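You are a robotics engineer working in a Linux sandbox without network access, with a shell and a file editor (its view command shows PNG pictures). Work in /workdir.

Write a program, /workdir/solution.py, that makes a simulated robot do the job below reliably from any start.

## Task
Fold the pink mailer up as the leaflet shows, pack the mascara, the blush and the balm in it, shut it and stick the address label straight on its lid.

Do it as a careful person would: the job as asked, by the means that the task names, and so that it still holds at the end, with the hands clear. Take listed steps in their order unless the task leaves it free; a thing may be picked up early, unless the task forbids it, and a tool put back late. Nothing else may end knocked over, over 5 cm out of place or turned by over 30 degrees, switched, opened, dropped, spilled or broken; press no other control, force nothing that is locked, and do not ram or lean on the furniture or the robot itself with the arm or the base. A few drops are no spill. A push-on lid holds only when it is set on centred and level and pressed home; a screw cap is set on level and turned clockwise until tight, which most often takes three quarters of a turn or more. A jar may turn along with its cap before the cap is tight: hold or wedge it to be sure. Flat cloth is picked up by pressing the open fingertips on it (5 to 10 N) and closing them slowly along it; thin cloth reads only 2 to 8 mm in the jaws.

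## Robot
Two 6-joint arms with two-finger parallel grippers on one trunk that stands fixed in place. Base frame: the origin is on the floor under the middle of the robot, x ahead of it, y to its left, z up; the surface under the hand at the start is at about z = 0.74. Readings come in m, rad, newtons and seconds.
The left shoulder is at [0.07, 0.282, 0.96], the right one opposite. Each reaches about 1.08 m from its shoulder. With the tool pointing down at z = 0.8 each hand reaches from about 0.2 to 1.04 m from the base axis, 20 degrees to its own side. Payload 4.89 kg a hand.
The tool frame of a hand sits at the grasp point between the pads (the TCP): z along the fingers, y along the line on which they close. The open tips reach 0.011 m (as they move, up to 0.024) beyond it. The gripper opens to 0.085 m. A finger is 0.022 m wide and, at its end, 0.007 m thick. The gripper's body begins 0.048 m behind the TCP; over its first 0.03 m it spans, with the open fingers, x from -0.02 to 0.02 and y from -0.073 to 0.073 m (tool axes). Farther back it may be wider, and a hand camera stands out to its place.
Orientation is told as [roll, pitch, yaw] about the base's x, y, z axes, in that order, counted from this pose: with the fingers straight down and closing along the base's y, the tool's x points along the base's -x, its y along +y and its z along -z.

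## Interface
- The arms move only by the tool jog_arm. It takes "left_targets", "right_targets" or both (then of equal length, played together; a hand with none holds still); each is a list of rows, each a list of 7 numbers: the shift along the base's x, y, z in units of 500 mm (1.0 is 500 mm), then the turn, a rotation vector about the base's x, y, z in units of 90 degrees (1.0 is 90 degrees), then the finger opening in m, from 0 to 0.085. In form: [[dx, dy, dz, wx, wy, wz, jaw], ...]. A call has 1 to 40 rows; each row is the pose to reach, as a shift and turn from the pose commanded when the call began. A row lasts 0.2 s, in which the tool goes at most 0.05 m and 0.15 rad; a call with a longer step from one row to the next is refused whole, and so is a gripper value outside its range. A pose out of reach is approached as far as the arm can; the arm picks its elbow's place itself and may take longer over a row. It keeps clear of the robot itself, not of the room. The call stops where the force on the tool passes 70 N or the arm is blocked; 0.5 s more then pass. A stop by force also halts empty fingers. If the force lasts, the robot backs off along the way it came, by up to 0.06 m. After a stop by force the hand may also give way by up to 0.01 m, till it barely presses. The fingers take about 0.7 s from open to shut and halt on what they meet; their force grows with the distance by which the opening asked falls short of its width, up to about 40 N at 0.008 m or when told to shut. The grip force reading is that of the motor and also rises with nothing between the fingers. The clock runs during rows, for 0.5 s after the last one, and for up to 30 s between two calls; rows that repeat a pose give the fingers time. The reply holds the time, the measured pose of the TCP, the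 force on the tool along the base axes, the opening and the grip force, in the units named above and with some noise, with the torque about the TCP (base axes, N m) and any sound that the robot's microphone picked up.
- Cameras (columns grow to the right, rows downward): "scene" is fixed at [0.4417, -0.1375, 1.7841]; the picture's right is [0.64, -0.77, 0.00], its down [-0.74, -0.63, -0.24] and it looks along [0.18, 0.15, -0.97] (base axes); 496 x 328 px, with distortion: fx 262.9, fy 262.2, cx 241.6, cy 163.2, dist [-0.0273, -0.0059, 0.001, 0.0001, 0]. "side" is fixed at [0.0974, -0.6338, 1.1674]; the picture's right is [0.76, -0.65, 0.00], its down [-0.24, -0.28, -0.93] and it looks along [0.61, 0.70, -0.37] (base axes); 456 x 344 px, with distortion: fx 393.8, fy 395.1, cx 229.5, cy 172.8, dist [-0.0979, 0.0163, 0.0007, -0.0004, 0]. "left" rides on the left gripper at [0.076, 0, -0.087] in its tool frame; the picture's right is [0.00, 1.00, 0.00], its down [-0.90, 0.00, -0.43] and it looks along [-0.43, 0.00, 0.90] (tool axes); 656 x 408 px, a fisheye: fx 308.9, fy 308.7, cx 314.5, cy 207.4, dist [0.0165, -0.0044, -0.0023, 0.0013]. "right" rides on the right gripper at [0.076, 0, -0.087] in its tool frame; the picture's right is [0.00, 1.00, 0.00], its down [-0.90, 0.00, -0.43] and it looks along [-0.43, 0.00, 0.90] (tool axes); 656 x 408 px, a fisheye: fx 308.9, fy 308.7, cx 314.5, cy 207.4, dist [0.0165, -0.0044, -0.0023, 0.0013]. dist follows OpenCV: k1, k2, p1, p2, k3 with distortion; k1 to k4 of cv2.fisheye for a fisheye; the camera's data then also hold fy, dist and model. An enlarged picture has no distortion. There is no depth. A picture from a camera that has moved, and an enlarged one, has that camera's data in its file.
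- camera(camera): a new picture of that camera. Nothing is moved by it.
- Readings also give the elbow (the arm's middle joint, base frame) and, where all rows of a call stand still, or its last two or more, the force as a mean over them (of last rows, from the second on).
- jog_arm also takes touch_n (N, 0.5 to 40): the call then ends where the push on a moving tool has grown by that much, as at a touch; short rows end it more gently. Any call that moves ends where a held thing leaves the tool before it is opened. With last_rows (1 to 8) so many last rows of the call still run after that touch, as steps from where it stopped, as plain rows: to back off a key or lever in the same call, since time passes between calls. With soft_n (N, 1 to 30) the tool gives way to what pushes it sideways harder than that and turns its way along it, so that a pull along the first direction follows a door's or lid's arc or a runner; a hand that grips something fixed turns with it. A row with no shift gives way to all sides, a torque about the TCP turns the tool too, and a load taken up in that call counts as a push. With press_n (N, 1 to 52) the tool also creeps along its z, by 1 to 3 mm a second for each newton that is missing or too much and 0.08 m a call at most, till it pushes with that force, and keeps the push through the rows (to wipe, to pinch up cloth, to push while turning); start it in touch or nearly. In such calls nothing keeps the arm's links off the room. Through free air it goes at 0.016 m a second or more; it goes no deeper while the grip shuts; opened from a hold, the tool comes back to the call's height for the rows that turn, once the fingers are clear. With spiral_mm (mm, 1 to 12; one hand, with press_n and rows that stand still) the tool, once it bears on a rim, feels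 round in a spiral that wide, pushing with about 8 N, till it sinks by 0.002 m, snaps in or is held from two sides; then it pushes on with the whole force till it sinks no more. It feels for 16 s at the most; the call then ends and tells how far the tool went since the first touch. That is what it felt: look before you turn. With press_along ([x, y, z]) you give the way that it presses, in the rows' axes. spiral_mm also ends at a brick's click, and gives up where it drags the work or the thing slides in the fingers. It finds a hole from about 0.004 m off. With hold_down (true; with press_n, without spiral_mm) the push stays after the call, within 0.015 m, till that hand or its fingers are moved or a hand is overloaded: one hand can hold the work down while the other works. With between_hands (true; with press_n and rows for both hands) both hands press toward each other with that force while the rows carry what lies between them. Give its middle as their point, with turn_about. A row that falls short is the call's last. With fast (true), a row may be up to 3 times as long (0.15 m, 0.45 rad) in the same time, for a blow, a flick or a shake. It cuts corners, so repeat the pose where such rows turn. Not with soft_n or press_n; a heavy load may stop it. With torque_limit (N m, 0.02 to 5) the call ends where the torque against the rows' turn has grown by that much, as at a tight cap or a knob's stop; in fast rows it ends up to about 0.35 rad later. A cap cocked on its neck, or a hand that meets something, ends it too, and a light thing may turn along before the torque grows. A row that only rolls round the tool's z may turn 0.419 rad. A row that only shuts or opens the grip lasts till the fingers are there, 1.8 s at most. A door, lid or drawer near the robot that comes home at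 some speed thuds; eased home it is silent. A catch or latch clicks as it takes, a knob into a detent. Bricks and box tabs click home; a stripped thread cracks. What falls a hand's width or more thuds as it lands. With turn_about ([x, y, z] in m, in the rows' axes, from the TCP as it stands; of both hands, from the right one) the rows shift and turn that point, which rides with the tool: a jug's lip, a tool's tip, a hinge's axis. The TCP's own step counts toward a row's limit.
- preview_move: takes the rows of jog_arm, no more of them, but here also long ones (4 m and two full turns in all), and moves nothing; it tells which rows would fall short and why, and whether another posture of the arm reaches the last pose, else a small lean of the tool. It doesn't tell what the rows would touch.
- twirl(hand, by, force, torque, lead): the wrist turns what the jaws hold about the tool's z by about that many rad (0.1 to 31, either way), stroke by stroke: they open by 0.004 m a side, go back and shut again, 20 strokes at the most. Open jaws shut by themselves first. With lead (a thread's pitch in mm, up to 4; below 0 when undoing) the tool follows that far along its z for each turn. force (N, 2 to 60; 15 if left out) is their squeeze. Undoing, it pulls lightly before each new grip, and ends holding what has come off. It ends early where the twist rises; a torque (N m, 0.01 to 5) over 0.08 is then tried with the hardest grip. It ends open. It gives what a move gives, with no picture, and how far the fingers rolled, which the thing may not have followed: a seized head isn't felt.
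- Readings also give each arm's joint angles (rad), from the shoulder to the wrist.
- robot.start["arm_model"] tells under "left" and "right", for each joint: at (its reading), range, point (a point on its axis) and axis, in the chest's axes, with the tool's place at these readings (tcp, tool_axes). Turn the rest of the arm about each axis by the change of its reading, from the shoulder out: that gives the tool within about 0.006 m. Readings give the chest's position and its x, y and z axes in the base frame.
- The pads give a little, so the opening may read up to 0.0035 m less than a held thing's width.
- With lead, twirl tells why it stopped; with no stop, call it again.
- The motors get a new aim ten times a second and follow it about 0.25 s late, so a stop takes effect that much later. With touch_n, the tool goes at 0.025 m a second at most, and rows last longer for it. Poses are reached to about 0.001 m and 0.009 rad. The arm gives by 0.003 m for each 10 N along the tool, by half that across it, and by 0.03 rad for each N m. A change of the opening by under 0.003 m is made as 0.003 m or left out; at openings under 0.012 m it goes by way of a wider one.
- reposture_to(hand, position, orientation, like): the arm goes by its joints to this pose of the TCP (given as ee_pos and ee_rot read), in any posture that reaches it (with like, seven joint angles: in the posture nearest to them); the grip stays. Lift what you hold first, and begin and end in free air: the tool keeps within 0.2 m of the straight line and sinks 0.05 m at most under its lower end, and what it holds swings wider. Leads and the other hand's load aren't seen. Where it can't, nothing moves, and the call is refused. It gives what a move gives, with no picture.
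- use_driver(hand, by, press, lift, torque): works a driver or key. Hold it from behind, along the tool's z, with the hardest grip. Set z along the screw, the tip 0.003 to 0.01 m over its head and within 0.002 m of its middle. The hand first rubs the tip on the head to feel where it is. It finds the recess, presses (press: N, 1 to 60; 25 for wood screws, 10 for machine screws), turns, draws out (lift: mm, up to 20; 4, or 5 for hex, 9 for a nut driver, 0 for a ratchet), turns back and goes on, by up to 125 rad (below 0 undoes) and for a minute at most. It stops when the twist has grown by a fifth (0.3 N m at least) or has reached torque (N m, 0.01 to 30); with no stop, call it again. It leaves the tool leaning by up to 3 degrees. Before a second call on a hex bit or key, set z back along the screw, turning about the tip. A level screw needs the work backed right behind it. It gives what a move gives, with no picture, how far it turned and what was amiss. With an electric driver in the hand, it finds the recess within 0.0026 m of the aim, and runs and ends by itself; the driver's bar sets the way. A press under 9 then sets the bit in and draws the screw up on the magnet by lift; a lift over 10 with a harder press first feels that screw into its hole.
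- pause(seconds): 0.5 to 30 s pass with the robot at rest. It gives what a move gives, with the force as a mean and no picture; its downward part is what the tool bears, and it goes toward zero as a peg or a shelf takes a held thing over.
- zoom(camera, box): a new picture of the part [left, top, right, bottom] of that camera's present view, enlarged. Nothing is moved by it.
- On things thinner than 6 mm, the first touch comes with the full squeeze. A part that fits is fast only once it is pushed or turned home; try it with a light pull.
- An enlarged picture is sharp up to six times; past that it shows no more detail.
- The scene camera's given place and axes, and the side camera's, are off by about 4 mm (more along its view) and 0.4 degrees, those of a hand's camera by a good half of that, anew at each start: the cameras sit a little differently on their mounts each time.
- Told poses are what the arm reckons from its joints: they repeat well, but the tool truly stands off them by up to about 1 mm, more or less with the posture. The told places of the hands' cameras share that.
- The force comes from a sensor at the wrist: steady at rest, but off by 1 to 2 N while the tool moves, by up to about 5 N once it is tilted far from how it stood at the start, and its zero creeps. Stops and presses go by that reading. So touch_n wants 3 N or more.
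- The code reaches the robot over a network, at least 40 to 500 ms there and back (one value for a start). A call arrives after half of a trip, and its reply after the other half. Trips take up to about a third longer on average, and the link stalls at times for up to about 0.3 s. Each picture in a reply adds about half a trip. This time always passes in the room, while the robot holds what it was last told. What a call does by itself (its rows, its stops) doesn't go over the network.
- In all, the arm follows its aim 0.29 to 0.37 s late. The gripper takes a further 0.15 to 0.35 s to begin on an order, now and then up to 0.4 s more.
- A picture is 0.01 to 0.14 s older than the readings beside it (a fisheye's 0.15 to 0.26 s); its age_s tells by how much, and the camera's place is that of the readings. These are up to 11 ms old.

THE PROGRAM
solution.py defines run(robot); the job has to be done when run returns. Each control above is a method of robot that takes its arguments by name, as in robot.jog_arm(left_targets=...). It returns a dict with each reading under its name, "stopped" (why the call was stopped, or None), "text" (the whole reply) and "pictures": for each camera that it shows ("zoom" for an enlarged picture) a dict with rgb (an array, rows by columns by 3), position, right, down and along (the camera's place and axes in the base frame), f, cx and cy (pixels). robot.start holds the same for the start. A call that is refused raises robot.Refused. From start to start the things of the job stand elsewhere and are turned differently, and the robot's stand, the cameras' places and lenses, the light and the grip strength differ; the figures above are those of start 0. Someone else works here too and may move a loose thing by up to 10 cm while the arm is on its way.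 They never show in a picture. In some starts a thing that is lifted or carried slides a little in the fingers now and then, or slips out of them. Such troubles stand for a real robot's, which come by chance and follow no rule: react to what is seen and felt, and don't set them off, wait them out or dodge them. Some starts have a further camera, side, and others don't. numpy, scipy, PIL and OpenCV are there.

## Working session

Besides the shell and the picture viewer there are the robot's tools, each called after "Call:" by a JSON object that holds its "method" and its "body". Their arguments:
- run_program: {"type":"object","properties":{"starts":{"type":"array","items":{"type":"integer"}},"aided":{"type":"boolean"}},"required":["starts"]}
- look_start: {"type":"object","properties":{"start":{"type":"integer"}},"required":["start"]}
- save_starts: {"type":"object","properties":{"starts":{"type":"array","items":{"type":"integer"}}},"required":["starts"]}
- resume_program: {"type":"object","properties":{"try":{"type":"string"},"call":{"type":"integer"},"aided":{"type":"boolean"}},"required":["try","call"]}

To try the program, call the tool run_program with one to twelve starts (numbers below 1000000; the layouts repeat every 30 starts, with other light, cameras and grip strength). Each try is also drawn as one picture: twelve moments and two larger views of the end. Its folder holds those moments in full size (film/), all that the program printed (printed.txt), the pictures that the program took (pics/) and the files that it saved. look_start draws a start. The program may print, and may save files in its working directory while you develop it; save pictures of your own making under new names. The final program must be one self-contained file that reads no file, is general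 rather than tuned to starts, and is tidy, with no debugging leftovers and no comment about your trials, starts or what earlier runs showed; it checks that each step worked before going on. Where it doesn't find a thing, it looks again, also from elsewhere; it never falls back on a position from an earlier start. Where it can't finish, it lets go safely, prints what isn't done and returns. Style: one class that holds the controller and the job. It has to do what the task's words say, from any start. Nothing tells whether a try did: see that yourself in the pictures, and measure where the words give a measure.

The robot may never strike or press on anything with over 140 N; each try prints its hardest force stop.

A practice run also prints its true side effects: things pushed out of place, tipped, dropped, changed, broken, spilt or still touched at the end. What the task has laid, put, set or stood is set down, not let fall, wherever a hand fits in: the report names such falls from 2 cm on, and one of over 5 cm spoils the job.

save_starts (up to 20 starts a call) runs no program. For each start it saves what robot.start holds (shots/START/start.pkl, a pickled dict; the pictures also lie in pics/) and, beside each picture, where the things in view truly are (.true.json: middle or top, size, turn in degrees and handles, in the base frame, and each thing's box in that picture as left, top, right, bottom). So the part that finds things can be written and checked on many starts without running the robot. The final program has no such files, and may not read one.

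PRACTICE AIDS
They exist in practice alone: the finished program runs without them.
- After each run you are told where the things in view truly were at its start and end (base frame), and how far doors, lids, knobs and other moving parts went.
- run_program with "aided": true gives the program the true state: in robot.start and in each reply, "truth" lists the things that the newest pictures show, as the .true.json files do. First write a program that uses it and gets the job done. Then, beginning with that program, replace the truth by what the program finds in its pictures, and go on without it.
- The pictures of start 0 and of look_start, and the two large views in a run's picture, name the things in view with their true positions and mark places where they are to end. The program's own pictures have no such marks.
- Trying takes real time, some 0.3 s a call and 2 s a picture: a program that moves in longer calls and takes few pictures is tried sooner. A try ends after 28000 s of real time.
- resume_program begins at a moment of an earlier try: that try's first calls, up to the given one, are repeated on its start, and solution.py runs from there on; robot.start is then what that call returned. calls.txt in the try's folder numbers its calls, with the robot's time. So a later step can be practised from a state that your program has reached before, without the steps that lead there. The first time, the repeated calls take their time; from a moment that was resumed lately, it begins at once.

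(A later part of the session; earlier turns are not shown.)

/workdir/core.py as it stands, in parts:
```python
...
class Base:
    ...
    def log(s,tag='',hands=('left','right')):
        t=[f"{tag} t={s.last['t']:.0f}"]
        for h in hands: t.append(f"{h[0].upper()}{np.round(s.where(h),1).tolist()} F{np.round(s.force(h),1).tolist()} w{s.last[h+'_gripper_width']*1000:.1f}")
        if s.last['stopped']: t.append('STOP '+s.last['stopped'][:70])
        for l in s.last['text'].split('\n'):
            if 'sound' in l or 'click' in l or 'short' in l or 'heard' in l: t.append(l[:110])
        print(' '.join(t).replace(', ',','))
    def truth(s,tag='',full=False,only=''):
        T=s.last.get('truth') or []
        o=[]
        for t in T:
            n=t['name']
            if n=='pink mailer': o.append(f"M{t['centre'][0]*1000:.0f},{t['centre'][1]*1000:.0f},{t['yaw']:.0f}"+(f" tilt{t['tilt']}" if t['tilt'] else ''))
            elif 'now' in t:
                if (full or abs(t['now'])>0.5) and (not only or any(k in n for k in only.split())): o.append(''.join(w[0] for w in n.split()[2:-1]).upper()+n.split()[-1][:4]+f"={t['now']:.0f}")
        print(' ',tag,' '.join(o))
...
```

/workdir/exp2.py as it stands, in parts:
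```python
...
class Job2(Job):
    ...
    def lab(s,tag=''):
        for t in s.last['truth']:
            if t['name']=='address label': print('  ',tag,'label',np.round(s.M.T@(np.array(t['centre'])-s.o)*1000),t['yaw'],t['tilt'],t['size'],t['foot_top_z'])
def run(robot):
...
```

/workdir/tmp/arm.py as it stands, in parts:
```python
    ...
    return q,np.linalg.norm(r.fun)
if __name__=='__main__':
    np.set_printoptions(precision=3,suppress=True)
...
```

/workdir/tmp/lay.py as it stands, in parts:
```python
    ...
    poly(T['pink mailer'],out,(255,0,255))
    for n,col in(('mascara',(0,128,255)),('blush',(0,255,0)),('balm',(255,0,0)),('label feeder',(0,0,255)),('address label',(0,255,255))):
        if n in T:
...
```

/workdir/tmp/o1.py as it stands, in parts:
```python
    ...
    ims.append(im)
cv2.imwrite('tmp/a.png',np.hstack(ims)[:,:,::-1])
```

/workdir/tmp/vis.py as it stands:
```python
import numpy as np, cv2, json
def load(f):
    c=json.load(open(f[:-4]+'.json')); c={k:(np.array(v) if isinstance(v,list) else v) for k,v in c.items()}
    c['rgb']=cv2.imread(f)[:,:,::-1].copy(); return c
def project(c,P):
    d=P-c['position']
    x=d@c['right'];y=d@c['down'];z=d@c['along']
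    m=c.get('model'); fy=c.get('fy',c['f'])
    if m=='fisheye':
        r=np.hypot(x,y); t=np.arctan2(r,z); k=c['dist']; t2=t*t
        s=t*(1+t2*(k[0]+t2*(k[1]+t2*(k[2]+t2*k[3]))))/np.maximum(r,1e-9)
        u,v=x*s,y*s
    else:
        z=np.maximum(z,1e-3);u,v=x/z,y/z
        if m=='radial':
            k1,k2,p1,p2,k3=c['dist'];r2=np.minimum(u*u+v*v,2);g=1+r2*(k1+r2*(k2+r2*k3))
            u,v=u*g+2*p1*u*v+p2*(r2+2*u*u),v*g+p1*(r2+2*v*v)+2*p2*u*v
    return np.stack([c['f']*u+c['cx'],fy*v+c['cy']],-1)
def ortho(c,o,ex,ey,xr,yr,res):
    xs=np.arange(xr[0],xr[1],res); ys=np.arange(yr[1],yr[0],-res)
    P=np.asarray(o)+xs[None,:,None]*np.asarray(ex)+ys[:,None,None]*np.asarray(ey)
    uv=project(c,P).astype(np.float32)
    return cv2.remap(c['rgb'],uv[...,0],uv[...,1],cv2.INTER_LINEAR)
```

```bash
cd /workdir
for n in 023 024 025 026 027 044 045; do echo "== $n: $(head -c 100 runs/${n}_start0/calls.txt | head -1) .. $(wc -l < runs/${n}_start0/calls.txt)"; sed -n '/^def run/,$p' runs/${n}_start0/solution.py; done; cat runs/044_start0/printed.txt runs/045_start0/printed.txt | cut -c1-150
```

```text
== 023: 1 0.1 s camera .. 48
def run(robot):
    s=Job(robot); s.loc()
    #
    s.front(); s.loc()
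    s.move(left=s.pose([-85,30,110]))
    s.slide(EDGE+0.004,0.09,-90,at=(0,60)); s.loc()
    s.back()
== 024: 1 0.1 s camera .. 50
def run(robot):
    s=Job(robot); s.loc()
    s.move(left=s.pose([-85,30,110]))
    s.slide(EDGE-0.04,0.09,-90,at=(0,90)); s.loc()
    s.back()
== 025: 1 0.1 s camera .. 52
def run(robot):
    s=Job(robot); s.loc()
    s.move(left=s.pose([-85,30,110]))
    s.slide(EDGE+0.004,0.09,-90,at=(0,70)); s.loc()
    s.back()
== 026: 1 0.1 s camera .. 54
def run(robot):
    s=Job(robot); s.loc()
    s.back()
== 027: 1 0.1 s camera .. 77
def run(robot):
    s=Job(robot); s.loc()
    s.back2()
    s.move(left=s.pose([-100,0,260]),right=[s.shift('right',[0,0,30]),s.pose([200,0,90],lean=(0,40))])
    for h in('right','left'):
        s.loc(); s.press(OTHER[h],-SG[h]*30,15,20)
        s.ear(h,-1,69); s.ear(h,1,65); s.look('side',[80,130,280,280])
        if h=='right': s.move(left=[s.shift('left',[0,0,90]),s.pose([-200,0,100],lean=(180,40))])
== 044: 1 0.1 s camera .. 127
def run(robot):
    s=Job(robot); s.loc()
    s.lift('left',95); s.move(left=[s.liftp('left',a) for a in (70,50,30)]+[s.pose([-230,-30,160],lean=(180,30))]); s.truth()
    s.move(right=[s.shift('right',[0,0,90]),s.pose([200,-30,140],lean=(0,40))],left=s.pose([-100,0,170],cam=-135))
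    s.press('left',-35,5,15,cam=180)
    s.lift('right'); s.crease('right'); s.nudge('right')
    s.move(left=s.shift('left',[0,0,120])); s.loc()
    s.upright('left'); s.truth()
    if s.roll('right',True): return
    s.seat('right'); s.loc()
    s.move(left=s.pose([-220,-20,170],lean=(180,30)),right=[s.shift('right',[0,0,30],0),s.pose([90,-20,140],cam=-45)])
    s.press('right',30,-5,25,cam=0); s.loc(); s.truth()
    s.roll('left',False) or s.seat('left')
== 045: 1 0.1 s camera .. 125
def run(robot):
    s=Job(robot); s.frame(.460,.092,-88)
    s.over('right')
    s.move(left=s.shift('left',[0,0,110]))
    s.upright('left')
    if s.roll('right'): return
    s.seat('right'); s.loc()
    if [t['now'] for t in s.last['truth'] if 'right wall top' in t['name']][0]<80: return
    s.move(left=s.pose([-220,-20,190],lean=(180,30)),right=[s.shift('right',[0,0,30],0),s.pose([90,-20,140],cam=-45)])
    s.press('right',30,-5,25,cam=0); s.loc(); s.truth()
    s.over('left'); s.roll('left') or s.seat('left')
lift t=160 L[-98.1,-20.1,93.3] F[-2.0,0.0,-0.2] w0.0
     M[0.459, 0.092, 0.741] -89.0 tilt0 LIwall=7 LWtop=8 Bwall=60 LOwall=94 Fwall=62
     M[0.459, 0.092, 0.741] -89.0 tilt0 Bwall=60 RBear=68 RFear=72 Fwall=62 LIwall=1 lid=-1 LBear=70
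lift t=178 R[148.1,-19.6,100.0] F[1.3,0.2,0.4] w0.0
     M[0.46, 0.092, 0.741] -88.0 tilt0 RIwall=8 RWtop=8 Bwall=59 LOwall=44 Fwall=62 ROwall=67 LWtop=1
creased t=181 R[58.1,-19.9,79.5] F[-0.1,0.6,4.5] w0.0
     M[0.46, 0.092, 0.741] -88.0 tilt0 RIwall=28 RWtop=34 ROwall=100 Bwall=59 LOwall=44 Fwall=62
    nudged M[0.46, 0.092, 0.741] -88.0 tilt0 Bwall=67 LOwall=40 Fwall=70 LWtop=1 LIwall=1
upright t=202 L[-100.8,0.8,46.4] F[0.1,-1.0,12.9] w27.6
     M[0.46, 0.092, 0.742] -88.0 tilt0 LOwall=31 LWtop=1 LIwall=1 Fwall=90 Bwall=90
     M[0.46, 0.092, 0.742] -88.0 tilt0 LFear=85 LBear=85 LOwall=31 LWtop=1 LLwing=12 LIwall=1 Fwall=90 Bwall=90 lid=-2
over t=205 L[-100.8,1.0,46.1] F[0.7,-0.4,12.6] w27.6 R[92.5,-15.6,71.1] F[0.4,-0.0,0.1] w64.0
     M[0.459, 0.092, 0.742] -88.0 tilt0 LOwall=30 LWtop=1 LIwall=1 ROwall=6
125 g0.8 t=209 R[78.9,-21.9,33.0] F[-0.0,1.6,3.8] w54.7
     M[0.458, 0.092, 0.742] -89.0 tilt1 LOwall=27 LWtop=1 ROwall=5 LIwall=1 Fwall=91
164 g14.5 t=211 R[92.5,-25.8,15.6] F[1.9,2.6,11.2] w35.1
     M[0.455, 0.092, 0.742] -91.0 tilt2 ROwall=5 LOwall=27 LWtop=1 RWtop=14 LIwall=1
180 g13.5 t=213 R[100.0,-26.9,14.5] F[0.3,1.3,4.6] w35.1
     M[0.454, 0.092, 0.742] -92.0 tilt2 ROwall=5 LOwall=27 LWtop=1 RWtop=14 LIwall=1
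sq g13.2 t=219 R[100.1,-27.1,14.4] F[0.7,0.7,4.8] w35.1
     M[0.453, 0.092, 0.742] -92.0 tilt2 ROwall=5 LOwall=27 LWtop=1 RWtop=14 LIwall=1
above t=225 L[99.6,29.7,78.8] F[-0.8,0.3,-2.8] w0.0 R[100.0,-27.5,13.1] F[-0.1,-0.2,2.7] w35.1
68 t=226 L[100.3,29.9,67.9] F[-0.7,0.6,-2.3] w0.0 R[99.9,-27.6,13.1] F[0.4,-0.5,3.6] w35.1
     M[0.453, 0.092, 0.742] -92.0 tilt3 ROwall=17 RWtop=14 RIwall=10 Bwall=67 Fwall=92
63 t=227 L[99.7,30.7,62.8] F[-0.6,0.3,-2.5] w0.0 R[99.8,-27.6,13.1] F[0.7,-0.7,3.6] w35.1
     M[0.453, 0.092, 0.742] -92.0 tilt3 ROwall=17 RWtop=14 RIwall=10 Bwall=67 Fwall=92
59 t=228 L[99.9,30.4,58.8] F[-0.8,0.8,-2.3] w0.0 R[99.8,-27.6,13.1] F[0.3,-0.6,3.3] w35.1
     M[0.453, 0.092, 0.742] -92.0 tilt3 ROwall=17 RWtop=14 RIwall=10 Bwall=67 Fwall=92
open t=235 R[99.8,-27.6,13.1] F[0.2,-0.4,3.1] w35.1
     M[0.453, 0.092, 0.742] -92.0 tilt3 ROwall=17 RWtop=14 RIwall=10 Bwall=67 Fwall=92
     M[0.443, 0.083, 0.785] -91.0 tilt31 RFear=93 ROwall=18 LFear=72 RWtop=14 RBear=68 RIwall=10 Fwall=58 LOwall=32 LWtop=1 LBear=70
RESUME stopped in row 6 (right hand): the held thing left the tool; the commanded pose is now the measured one
     M[0.419, 0.09, 0.715] -96.0 tilt42 Bwall=-41 RBear=68 ROwall=21 RFear=70 Fwall=64 RWtop=14 RIwall=10 LBear=70 LIwall=1
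over t=252 L[-92.0,-15.7,71.4] F[-0.2,-0.4,0.2] w63.6 R[34.1,20.7,-6.7] F[-1.6,-10.4,24.5] w36.0
     M[0.42, 0.09, 0.714] -96.0 tilt43 Bwall=-46 LWtop=1 LOwall=45 LIwall=1 ROwall=21 Fwall=64
125 g0.0 t=255 L[-78.8,-22.6,32.5] F[-0.3,-0.2,0.4] w51.7
     M[0.42, 0.09, 0.714] -96.0 tilt43 Bwall=-46 LOwall=45 LWtop=1 LIwall=1 ROwall=21 Fwall=64
164 g0.0 t=258 L[-92.6,-28.6,11.3] F[0.3,-0.6,-0.2] w24.4
     M[0.419, 0.09, 0.714] -96.0 tilt43 LOwall=45 LWtop=1 Bwall=-46 LIwall=1 ROwall=21 Fwall=64
180 g0.0 t=259 L[-99.8,-28.2,13.0] F[0.0,-0.4,-0.4] w9.2
     M[0.419, 0.09, 0.714] -96.0 tilt43 LOwall=45 LWtop=1 Bwall=-46 LIwall=1 ROwall=21 Fwall=64
sq g0.1 t=261 L[-100.2,-28.5,13.5] F[0.3,-0.6,-0.3] w6.4
     M[0.419, 0.09, 0.714] -96.0 tilt43 LOwall=45 LWtop=1 Bwall=-46 LIwall=1 ROwall=21 Fwall=64
RESUME stopped in row 3 (right hand): the held thing left the tool; the commanded pose is now the measured one
above t=267 L[-100.5,-28.3,12.9] F[-2.3,-1.3,-0.6] w6.4 R[-99.0,30.0,79.3] F[1.2,0.3,0.7] w35.6 heard: thud,thud,thud
68 t=268 L[-100.1,-28.2,12.8] F[-2.0,-0.0,-1.1] w6.4 R[-99.2,29.8,67.8] F[0.5,-0.5,1.0] w35.6
     M[0.665, 0.266, 0.002] 130.0 tilt0
63 t=270 L[-100.0,-28.0,13.1] F[-1.9,-0.2,-0.1] w6.4 R[-99.6,29.7,63.2] F[0.7,-0.2,0.0] w35.6
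     M[0.665, 0.266, 0.002] 130.0 tilt0
59 t=271 L[-100.0,-28.2,13.3] F[-0.3,-0.1,-0.2] w6.4 R[-99.9,29.7,58.8] F[-1.6,-0.2,0.3] w36.0
     M[0.665, 0.266, 0.002] 130.0 tilt0
open t=273 L[-100.0,-28.2,13.3] F[-0.3,-0.0,0.0] w25.2
     M[0.665, 0.266, 0.002] 130.0 tilt0
     M[0.665, 0.266, 0.002] 130.0 tilt0
over t=199 L[-34.6,5.8,5.2] F[1.0,-3.4,23.8] w0.0 R[92.1,-14.6,72.1] F[0.8,-1.3,3.1] w64.4
   M460,92,-88 RWtop=38 RIwall=38 ROwall=93 Bwall=61 LOwall=40 Fwall=66
RESUME
upright t=209 L[-101.1,0.6,43.7] F[-1.6,-0.7,9.4] w28.4
   M460,93,-88 RWtop=41 RIwall=39 LOwall=27 ROwall=90 LWtop=1
125 g0.8 t=212 R[78.7,-22.5,32.4] F[0.1,-1.0,1.8] w51.2
   M460,93,-89 RIwall=39 RWtop=86 ROwall=90 LOwall=24 LWtop=1
RESUME
164 g4.8 t=217 R[91.3,-27.4,11.9] F[-3.9,-0.4,2.6] w26.7
   M459,92,-88 RIwall=63 ROwall=89 RWtop=98 LOwall=25 LWtop=1
180 g9.6 t=218 R[100.5,-27.4,14.1] F[0.5,-0.8,3.1] w12.0
   M459,90,-88 RIwall=108 ROwall=90 RWtop=70 LOwall=22 LWtop=1
sq g26.8 t=220 R[101.1,-27.5,14.0] F[1.0,0.3,2.9] w9.2
   M459,91,-88 RIwall=109 ROwall=90 RWtop=71 LOwall=23 LWtop=1
above t=225 L[100.9,30.1,80.5] F[-1.1,0.2,-2.1] w0.0 R[100.3,-27.9,13.9] F[-1.7,-0.2,2.8] w9.2
63 t=227 L[100.3,31.0,71.2] F[-0.4,-0.3,15.2] w0.0 R[100.2,-27.8,13.9] F[-0.6,1.1,2.8] w9.2
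   M459,91,-88 RIwall=109 ROwall=90 RWtop=71 Bwall=84 Fwall=88
58 t=228 L[100.2,30.9,70.3] F[-1.1,1.5,27.1] w0.0 R[100.4,-27.8,13.7] F[-0.7,1.8,1.2] w9.2
   M459,91,-88 RIwall=106 ROwall=90 RWtop=74 Bwall=84 Fwall=88
open t=230 R[100.1,-28.2,12.9] F[0.0,0.0,-0.2] w25.2 heard: click,click
   M459,91,-88 RIwall=92 ROwall=90 RWtop=89 Bwall=84 Fwall=86
   M460,91,-89 RWtop=88 LLwing=12 RFear=90 RIwall=91 ROwall=90 RBear=90 lid=-2 Tflap=1 LFear=76
   M460,91,-89 RIwall=91 ROwall=90 RFear=90 RWtop=88 Fwall=86 RBear=90 Bwall=85 lid=-2 LFear=76
over t=247 L[-91.7,-14.6,73.5] F[-2.1,-0.6,1.8] w64.8 R[30.3,-4.7,6.8] F[0.8,-5.2,24.7] w0.0
   M460,91,-89 LWtop=60 LIwall=13 RIwall=91 ROwall=90 LOwall=90 RWtop=88 Fwall=87
125 g1.2 t=250 L[-78.4,-22.3,34.4] F[-0.7,0.4,3.1] w51.9
   M460,91,-89 LIwall=21 LWtop=99 LOwall=90 RIwall=91 ROwall=90 RWtop=88 Fwall=87
RESUME
164 g6.6 t=254 L[-91.8,-27.9,13.2] F[-1.1,-0.3,4.8] w26.5
   M460,91,-89 LIwall=64 LOwall=89 LWtop=98 RIwall=91 ROwall=90 RWtop=88 Fwall=87
180 g11.9 t=256 L[-98.4,-27.7,14.7] F[5.2,0.0,4.6] w13.6
   M460,91,-89 LIwall=105 LOwall=90 LWtop=70 RIwall=91 ROwall=90 RWtop=88 Fwall=87
sq g12.7 t=258 L[-100.5,-27.7,14.8] F[-1.3,-0.2,4.5] w9.2
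   M460,91,-89 LIwall=109 LOwall=90 LWtop=71 RIwall=91 ROwall=90 RWtop=88 Fwall=87
above t=263 L[-100.6,-27.3,14.6] F[-2.2,1.2,5.2] w9.7 R[-99.8,29.2,70.1] F[2.5,-1.1,2.9] w0.0
63 t=265 L[-101.4,-27.2,13.7] F[-6.3,1.4,2.1] w10.4 R[-98.0,30.5,55.3] F[5.8,0.2,5.3] w0.0 heard: click,click
   M466,94,-86 tilt1 LIwall=98 LOwall=90 LWtop=82 Bwall=87 Fwall=88
58 t=266 L[-101.4,-27.2,13.7] F[-6.0,1.2,2.4] w10.4 R[-98.8,30.0,50.4] F[6.0,-0.3,5.1] w0.0
   M467,94,-86 LIwall=98 LOwall=90 LWtop=82 Bwall=88 Fwall=88 RIwall=91
open t=270 L[-103.8,-27.4,13.6] F[-0.2,-0.2,-0.3] w24.8
   M469,98,-85 LIwall=97 LOwall=90 LWtop=82 Bwall=89 Fwall=89 RIwall=91
   M469,98,-85 LWtop=82 RWtop=88 LLwing=12 LFear=90 LIwall=97 LOwall=90 LBear=90 RIwall=91 lid=-2
```

```bash
cd /workdir && python3 - <<'EOF'
import sys; sys.path.insert(0,'tmp')
from vis import *
ims=[]; sizes=set()
for i in range(30):
    c=load(f'shots/{i}/pics/000_scene.png')
    im=ortho(c,[0,0,.74],[0,-1,0],[1,0,0],(-.75,.75),(.15,1.25),.0062).copy()
    cv2.putText(im,str(i),(2,14),0,.5,(255,255,0),1); ims.append(im)
    T=json.load(open(f'shots/{i}/pics/000_scene.true.json')); T=T if isinstance(T,list) else T['things']
    for t in T:
        if t['name'] in('mascara','blush','balm','address label','label feeder','pink mailer'): sizes.add((t['name'],tuple(t['size']) if t['name']!='pink mailer' else 0,t['centre'][2]))
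cv2.imwrite('tmp/a.png',np.vstack([np.hstack(ims[i:i+6]) for i in range(0,30,6)])[:,:,::-1]); print(sizes)
P=np.array([load(f'shots/{i}/pics/000_scene.png')['position'] for i in range(30)]); print(P.min(0),P.max(0))
EOF
```

```text
{('address label', (0.091, 0.096, 0.0), 0.815), ('mascara', (0.095, 0.032, 0.018), 0.749), ('balm', (0.044, 0.044, 0.016), 0.748), ('pink mailer', 0, 0.741), ('label feeder', (0.12, 0.118, 0.075), 0.777), ('blush', (0.066, 0.044, 0.017), 0.748)}
[ 0.26   -0.2982  1.7546] [0.7049 0.2383 2.1113]
```

View /workdir/tmp/a.png

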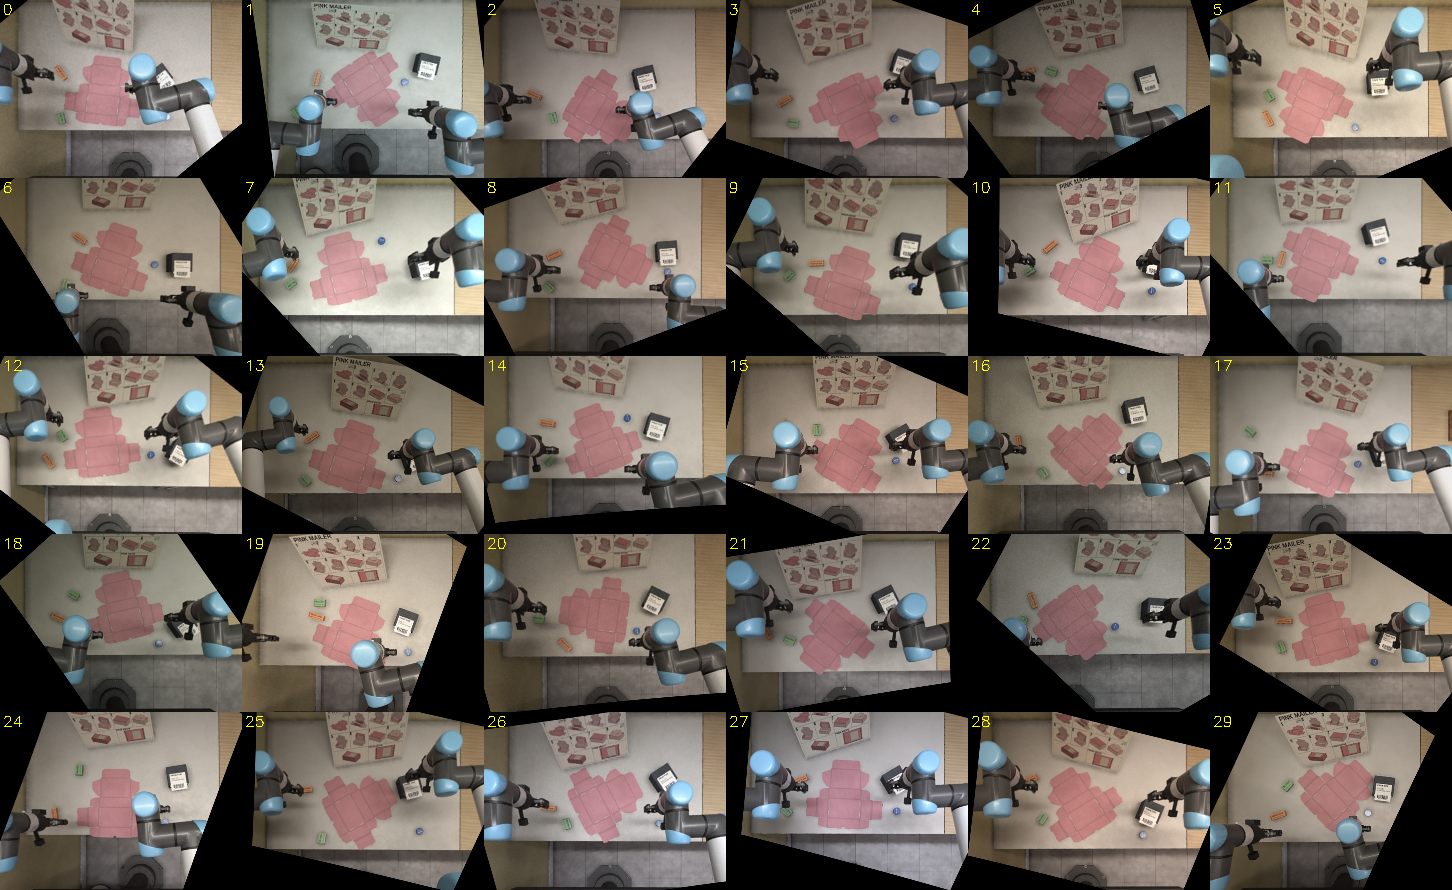

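```bash
cd /workdir && cat > tmp/crop.py <<'EOF'
import sys; sys.path.insert(0,'tmp')
from vis import *
def truth(i):
    d={}
    for cam in('scene','side','left','right'):
        T=json.load(open(f'shots/{i}/pics/000_{cam}.true.json')); T=T if isinstance(T,list) else T['things']
        for t in T: d.setdefault(t['name'],t)
    return d
if __name__=='__main__':
    rows=[]
    for k in range(2):
      for cam in('scene','right','side'):
        ims=[]
        for i in range(15*k,15*k+15):
            c=load(f'shots/{i}/pics/000_{cam}.png'); t=truth(i)['balm']['centre']
            im=ortho(c,[t[0],t[1],.756],[0,-1,0],[1,0,0],(-.045,.045),(-.045,.045),.001)[:90,:90].copy()
            cv2.putText(im,str(i),(2,12),0,.4,(255,255,0),1); ims.append(im)
        rows.append(np.hstack(ims))
    cv2.imwrite('tmp/a.png',np.vstack(rows)[:,:,::-1])
EOF
python3 tmp/crop.py
```

```text
(no output)
```

View /workdir/tmp/a.png

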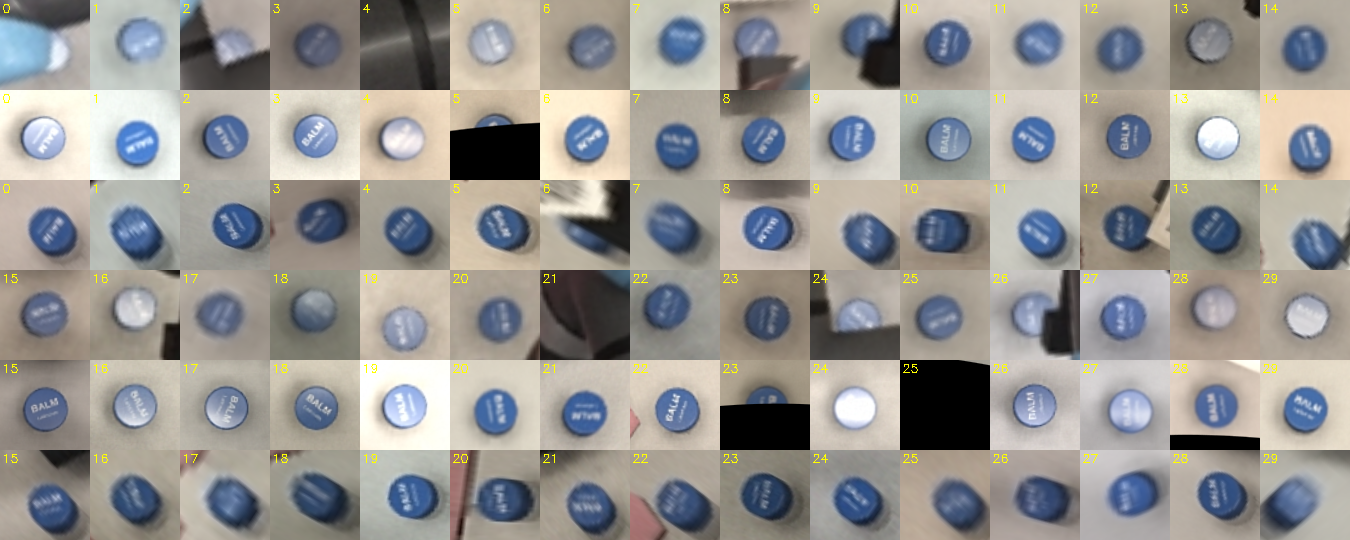

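```bash
cd /workdir && cat > tmp/edge.py <<'EOF'
import sys; sys.path.insert(0,'tmp')
from crop import *
out=[]
for i in range(30):
    c=load(f'shots/{i}/pics/000_scene.png')
    im=ortho(c,[0,0,.74],[0,-1,0],[1,0,0],(-.55,.5),(.25,.65),.002).astype(float).mean(2)
    g=np.median(im[:-2]-im[2:],1); k=g.argmax(); e=.65-(k+1)*.002
    im2=ortho(c,[0,0,.74],[0,-1,0],[1,0,0],(-.85,-.45),(e+.02,e+.55),.002).astype(float)[...,2]
    g2=np.median(im2[:,2:]-im2[:,:-2],0); l=.85-(g2.argmax()+1)*.002
    T=truth(i); lf=T.get('leaflet',{}); fd=np.array(T['address label']['centre'])
    print(i,f"edge {e:.3f} g{g[k]:.0f} left {l:.3f} leaflet {lf.get('centre')} {lf.get('yaw')} rel {lf.get('centre',[0])[0]-e:.2f} label rel {fd[0]-e:.2f},{fd[1]:.2f} cam {np.round(c['position'][:2],2)}")
print(T['leaflet'] if 'leaflet' in T else truth(0).get('leaflet'))
ims=[]
for i in(1,25,27,22):
    c=load(f'shots/{i}/pics/000_side.png'); im=c['rgb'].copy()
    ims.append(im[:300,:340])
cv2.imwrite('tmp/a.png',np.hstack(ims)[:,:,::-1])
EOF
python3 tmp/edge.py
```

```text
0 edge 0.446 g47 left 0.640 leaflet None None rel -0.45 label rel 0.28,-0.25 cam [ 0.44 -0.14]
1 edge 0.454 g23 left 0.590 leaflet None None rel -0.45 label rel 0.35,-0.35 cam [0.7  0.12]
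2 edge 0.390 g25 left 0.642 leaflet None None rel -0.39 label rel 0.34,-0.23 cam [ 0.47 -0.03]
3 edge 0.400 g48 left 0.594 leaflet None None rel -0.40 label rel 0.41,-0.31 cam [0.38 0.05]
4 edge 0.406 g31 left 0.740 leaflet None None rel -0.41 label rel 0.30,-0.36 cam [ 0.44 -0.15]
5 edge 0.402 g64 left 0.608 leaflet None None rel -0.40 label rel 0.28,-0.28 cam [ 0.31 -0.06]
6 edge 0.496 g6 left 0.584 leaflet None None rel -0.50 label rel 0.19,-0.33 cam [0.61 0.23]
7 edge 0.402 g90 left 0.638 leaflet None None rel -0.40 label rel 0.25,-0.34 cam [0.34 0.23]
8 edge 0.508 g37 left 0.600 leaflet None None rel -0.51 label rel 0.23,-0.38 cam [ 0.53 -0.11]
9 edge 0.408 g33 left 0.570 leaflet None None rel -0.41 label rel 0.36,-0.33 cam [0.34 0.17]
10 edge 0.402 g106 left 0.560 leaflet None None rel -0.40 label rel 0.27,-0.38 cam [ 0.26 -0.04]
11 edge 0.504 g42 left 0.638 leaflet None None rel -0.50 label rel 0.36,-0.26 cam [0.52 0.19]
12 edge 0.448 g55 left 0.646 leaflet None None rel -0.45 label rel 0.17,-0.33 cam [0.34 0.18]
13 edge 0.404 g50 left 0.752 leaflet None None rel -0.40 label rel 0.18,-0.31 cam [0.29 0.15]
14 edge 0.496 g48 left 0.598 leaflet None None rel -0.50 label rel 0.28,-0.29 cam [ 0.51 -0.02]
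15 edge 0.402 g74 left 0.640 leaflet None None rel -0.40 label rel 0.30,-0.33 cam [0.46 0.11]
16 edge 0.456 g36 left 0.648 leaflet None None rel -0.46 label rel 0.39,-0.27 cam [0.4  0.06]
17 edge 0.400 g44 left 0.698 leaflet None None rel -0.40 label rel 0.22,-0.31 cam [0.49 0.11]
18 edge 0.504 g37 left 0.596 leaflet None None rel -0.50 label rel 0.14,-0.38 cam [0.53 0.12]
19 edge 0.438 g40 left 0.640 leaflet None None rel -0.44 label rel 0.25,-0.25 cam [ 0.55 -0.28]
20 edge 0.494 g34 left 0.838 leaflet None None rel -0.49 label rel 0.30,-0.28 cam [ 0.44 -0.01]
21 edge 0.402 g24 left 0.654 leaflet None None rel -0.40 label rel 0.39,-0.24 cam [0.41 0.05]
22 edge 0.508 g14 left 0.608 leaflet None None rel -0.51 label rel 0.21,-0.38 cam [0.42 0.24]
23 edge 0.396 g74 left 0.590 leaflet None None rel -0.40 label rel 0.17,-0.33 cam [0.46 0.  ]
24 edge 0.488 g5 left 0.590 leaflet None None rel -0.49 label rel 0.32,-0.35 cam [ 0.58 -0.3 ]
25 edge 0.400 g56 left 0.600 leaflet None None rel -0.40 label rel 0.34,-0.28 cam [0.33 0.07]
26 edge 0.452 g61 left 0.712 leaflet None None rel -0.45 label rel 0.34,-0.36 cam [ 0.42 -0.07]
27 edge 0.498 g86 left 0.594 leaflet None None rel -0.50 label rel 0.29,-0.30 cam [ 0.45 -0.01]
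28 edge 0.406 g65 left 0.594 leaflet None None rel -0.41 label rel 0.17,-0.34 cam [0.41 0.07]
29 edge 0.448 g39 left 0.640 leaflet None None rel -0.45 label rel 0.29,-0.31 cam [ 0.55 -0.22]
None
```

View /workdir/tmp/a.png

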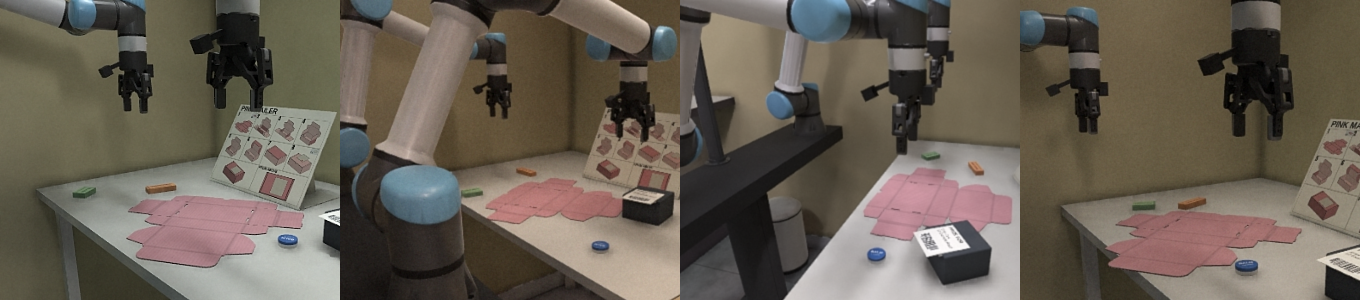

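```bash
cd /workdir && python3 - <<'EOF'
import sys; sys.path.insert(0,'tmp')
from vis import *
ims=[]
for i,cam in((1,'scene'),(25,'scene'),(27,'scene'),(3,'left'),(10,'left'),(9,'left')):
    c=load(f'shots/{i}/pics/000_{cam}.png')
    im=ortho(c,[0,0,0],[0,-1,0],[1,0,0],(-1.0,-.4),(-.1,.7),.0028).copy()
    im=cv2.convertScaleAbs(im,alpha=1.6)
    for y in(.6,.7,.8,.9): cv2.line(im,(int((1-y)/.0028),0),(int((1-y)/.0028),40),(255,0,0),1); cv2.line(im,(int((1-y)/.0028),150),(int((1-y)/.0028),170),(255,0,0),1)
    ims.append(im)
cv2.imwrite('tmp/a.png',np.hstack(ims)[:,:,::-1])
EOF
```

```text
(no output)
```

View /workdir/tmp/a.png

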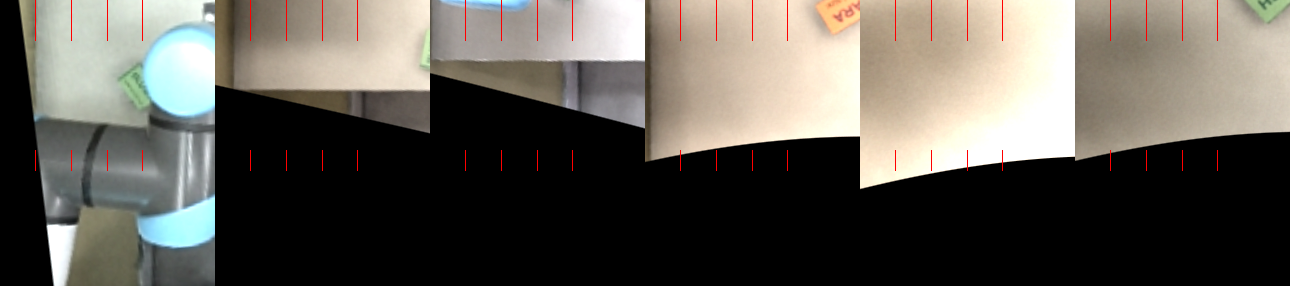

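```bash
cd /workdir
cat runs/023_start0/printed.txt | cut -c1-130 | head -12; echo; cat runs/026_start0/printed.txt | cut -c1-130; echo;  cat runs/027_start0/printed.txt | cut -c1-150
```

```text
front t=35 L[-28.6,-31.1,36.5] F[0.3,-4.4,2.5] w0.0 R[5.1,41.9,2.8] F[2.1,-0.9,25.4] w0.0
     M[0.549, 0.092, 0.741] -90.0 tilt0 Fwall=136 LFear=-2 RFear=-2
     M[0.549, 0.091, 0.742] -90.0 tilt0 Fwall=70 LFear=-1 RFear=-1
press t=48 L[-85.6,60.4,3.0] F[-0.7,-2.7,11.2] w0.0 R[84.9,60.5,2.8] F[1.2,-2.3,9.6] w0.0
slid t=52 L[-86.1,63.2,2.9] F[-1.8,4.4,10.8] w0.0 R[85.3,62.9,2.8] F[1.7,3.3,7.3] w0.0
     M[0.461, 0.091, 0.741] -91.0 tilt0 LFear=-1 RFear=-1
edge -15.997563122502275
grip t=61 L[-125.8,264.7,39.3] F[-1.0,0.1,-1.6] w0.0 R[30.5,-14.8,-3.2] F[5.6,-2.0,17.5] w62.4
tilt t=63 L[-125.8,264.7,39.2] F[-1.1,0.2,-1.8] w0.0 R[30.2,-14.9,-4.2] F[4.1,-3.3,13.6] w62.0
     M[0.46, 0.091, 0.745] -91.0 tilt15 Fwall=69 RFear=-1
    under M[0.461, 0.091, 0.745] -92.0 tilt15 Fwall=68 RFear=-1 lid=1
untilt t=67 L[-68.9,265.1,43.9] F[-2.4,0.2,-3.3] w0.0 R[29.8,-12.4,-3.4] F[2.4,1.4,15.1] w62.4

edge -14.000000000000012
tilt t=63 L[-185.3,190.4,50.5] F[-1.2,0.0,-2.2] w0.0 R[0.1,-14.1,1.2] F[3.6,-2.8,12.2] w0.0
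     M[0.458, 0.091, 0.745] -90.0 tilt22 Fwall=69 RFear=-1 LFear=-1
    under M[0.458, 0.091, 0.745] -90.0 tilt22 Fwall=69 RFear=-1 LFear=-1
    let go M[0.459, 0.091, 0.743] -90.0 tilt11 LLwing=3 Fwall=69 Bwall=1 RFear=-1 LFear=-1
held t=70 L[-121.9,202.3,15.4] F[-2.0,-0.2,-4.3] w0.0 R[-20.1,27.4,5.3] F[4.8,0.2,17.0] w0.0
     M[0.459, 0.091, 0.741] -90.0 tilt0 LLwing=13 Bwall=10 Fwall=69 LFear=-1 lid=5
95 t=74 L[-122.1,58.7,139.5] F[-3.1,2.3,-1.2] w0.0 R[-20.2,27.3,5.3] F[4.8,0.2,16.9] w0.0
     M[0.459, 0.091, 0.741] -90.0 tilt0 LLwing=36 Bwall=82 Fwall=69 lid=8 LFear=-1
     M[0.458, 0.091, 0.742] -90.0 tilt0 LLwing=17 Fwall=69 Bwall=34 LFear=-1 RFear=-1
    held M[0.458, 0.091, 0.742] -90.0 tilt0 RFear=-1 Bwall=34 Fwall=69
90 t=89 L[19.6,74.1,219.6] F[-0.1,1.1,0.1] w0.0 R[135.0,20.0,4.0] F[-0.7,-4.1,25.8] w0.0
     M[0.458, 0.091, 0.741] -90.0 tilt0 Tflap=2 RFear=-1 lid=8 Bwall=84 Fwall=69
120 t=92 L[19.7,-34.3,191.5] F[-0.3,2.0,0.4] w0.0 R[135.0,20.1,4.0] F[-0.4,-4.9,26.0] w0.0
     M[0.458, 0.091, 0.742] -90.0 tilt0 Tflap=4 RFear=-1 RLwing=-27 lid=13 Bwall=110 LLwing=17
142 t=94 L[19.9,-97.8,137.4] F[-0.1,0.2,1.3] w0.0 R[135.0,20.1,4.0] F[-0.6,-4.6,25.6] w0.0
     M[0.458, 0.091, 0.741] -90.0 tilt0 RBear=-12 Tflap=4 RLwing=-11 RFear=-1 lid=10 Fwall=69 Bwall=134
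     M[0.458, 0.091, 0.741] -90.0 tilt0 RBear=-1 RLwing=-8 RFear=-1 Bwall=122 lid=4 Fwall=69 Tflap=1

    held M[0.457, 0.091, 0.742] -90.0 tilt0 RFear=-1 LLwing=17 Bwall=34
90 t=89 L[20.0,73.5,219.5] F[-0.8,1.1,-0.5] w0.0 R[157.9,12.0,5.2] F[-2.4,-4.2,24.3] w0.0
     M[0.457, 0.091, 0.742] -90.0 tilt0 Tflap=2 RFear=-1 lid=8 LLwing=17 Bwall=84
120 t=92 L[19.9,-35.4,191.0] F[-0.4,0.7,0.5] w0.0 R[157.9,12.0,5.2] F[-2.2,-4.3,24.2] w0.0
     M[0.457, 0.091, 0.742] -90.0 tilt0 Tflap=2 RFear=-1 lid=8 LLwing=17 Bwall=114
142 t=94 L[19.8,-98.4,137.3] F[-0.3,0.1,1.2] w0.0 R[157.9,12.1,5.2] F[-2.5,-4.2,24.2] w0.0
     M[0.457, 0.091, 0.742] -90.0 tilt0 Tflap=2 RBear=-1 RFear=-1 lid=10 Fwall=69 LLwing=17
     M[0.457, 0.091, 0.742] -90.0 tilt0 RBear=-1 RFear=-1 Tflap=2 Bwall=66 lid=1 Fwall=69
ear t=117 R[77.3,-43.2,46.2] F[-0.2,0.4,0.5] w0.0
     M[0.457, 0.091, 0.741] -90.0 tilt0 RFear=136 Bwall=66 Fwall=66 LBear=-1 LFear=-1 RBear=-1
     M[0.457, 0.091, 0.741] -90.0 tilt0 Bwall=66 RFear=72 Fwall=64 LBear=-1 LFear=-1
ear t=125 R[77.0,47.0,47.4] F[-0.1,0.3,0.8] w0.0
     M[0.459, 0.092, 0.741] -88.0 tilt0 RBear=132 Bwall=64 Fwall=64 RFear=72 LBear=-1 LFear=-1
     M[0.459, 0.092, 0.741] -88.0 tilt0 Bwall=62 RBear=68 Fwall=64 LBear=-1 RFear=72
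ear t=141 L[-77.4,-44.2,46.5] F[-2.5,0.8,-1.4] w0.0
     M[0.459, 0.092, 0.741] -88.0 tilt0 LFear=139 Bwall=62 RBear=68 RFear=72 Fwall=65 LBear=-1
     M[0.459, 0.092, 0.741] -88.0 tilt0 Bwall=62 RBear=68 LFear=72 RFear=72 Fwall=62
ear t=150 L[-77.2,46.7,47.6] F[-2.3,-0.0,-1.5] w0.0
     M[0.459, 0.092, 0.741] -89.0 tilt0 LBear=135 Bwall=63 RBear=68 LLwing=16 RFear=72 Fwall=62 LFear=72
     M[0.459, 0.092, 0.741] -89.0 tilt0 Bwall=60 RBear=68 LBear=70 RFear=72 Fwall=62 LLwing=16
```

```bash
cd /workdir && cat > tmp/col.py <<'EOF'
import sys; sys.path.insert(0,'tmp')
from crop import *
def balanced(rgb):
    im=cv2.GaussianBlur(rgb.astype(np.float32),(0,0),0.8)+2
    px=im[::4,::4].reshape(-1,3); px=px[px.max(1)<250]
    ch=np.log(px[:,[0,2]]/px[:,1:2]); cast=np.zeros(2); w0=px[:,1]**2
    for width in(.2,.12,.06,.06):
        w=w0*np.exp(-((ch-cast)**2).sum(1)/(2*width**2)); cast=w@ch/w.sum()
    return im/np.exp([cast[0],0,cast[1]]).astype(np.float32),cast
def scores(im):
    r,g,b=np.moveaxis(im,-1,0); s=r+g+b+30
    return dict(pink=(r-g-1.5*np.maximum(g-b,0))/s,mascara=np.minimum(r-g,g-b)/s,blush=(g-np.maximum(r,b))/s,balm=(b-np.maximum(r,g))/s)
acc={}; casts=[]
for i in range(30):
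    T=truth(i)
    for cam in('scene','left','right','side'):
        c=load(f'shots/{i}/pics/000_{cam}.png'); im,cast=balanced(c['rgb']); S=scores(im); casts.append(cast)
        V=json.load(open(f'shots/{i}/pics/000_{cam}.true.json')); V=V if isinstance(V,list) else V['things']; V={t['name'] for t in V}
        for name,key in(('pink mailer','pink'),('mascara',)*2,('blush',)*2,('balm',)*2):
            if name not in V: continue
            t=T[name]; g=np.random.uniform(-1,1,(200,3))*([.05,.05,0] if key=='pink' else [.011,.011,0])+t['centre']+[0,0,.001 if key=='pink' else .009]
            uv=project(c,g).round().astype(int); ok=(uv>0).all(1)&(uv[:,0]<im.shape[1])&(uv[:,1]<im.shape[0])
            if ok.sum()>100: acc.setdefault(key,[]).append(np.percentile(S[key][uv[ok,1],uv[ok,0]],70))
        g=np.random.uniform([.53,-.45,.74],[.9,.5,.74],(3000,3)); uv=project(c,g).round().astype(int); ok=(uv>0).all(1)&(uv[:,0]<im.shape[1])&(uv[:,1]<im.shape[0])
        px=im[uv[ok,1],uv[ok,0]]; keep=(px[:,1]>np.percentile(px[:,1],60))&(abs(np.log(px[:,0]/px[:,1]))<.22)&(abs(np.log(px[:,2]/px[:,1]))<.22)
        if keep.sum()>20:
            for k in S: acc.setdefault('table '+k,[]).append(np.percentile(S[k][uv[ok,1],uv[ok,0]][keep],90))
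for k,v in acc.items(): print(k,len(v),np.round(np.percentile(v,[0,5,15,50,95,100]),3))
print(np.min(casts,0),np.max(casts,0))
EOF
python3 tmp/col.py
```

```text
pink 120 [-0.006  0.086  0.09   0.093  0.099  0.102]
mascara 118 [-0.094  0.045  0.066  0.075  0.088  0.092]
blush 115 [-0.009  0.032  0.058  0.069  0.08   0.083]
balm 101 [-0.019  0.044  0.07   0.13   0.168  0.185]
table pink 120 [-0.005 -0.001 -0.     0.001  0.004  0.007]
table mascara 120 [-0.005 -0.003 -0.001 -0.     0.001  0.004]
table blush 120 [-0.004 -0.002 -0.     0.001  0.002  0.003]
table balm 120 [-0.002  0.001  0.002  0.004  0.01   0.027]
[-0.03937101 -0.15093941] [0.11992276 0.01879206]
```

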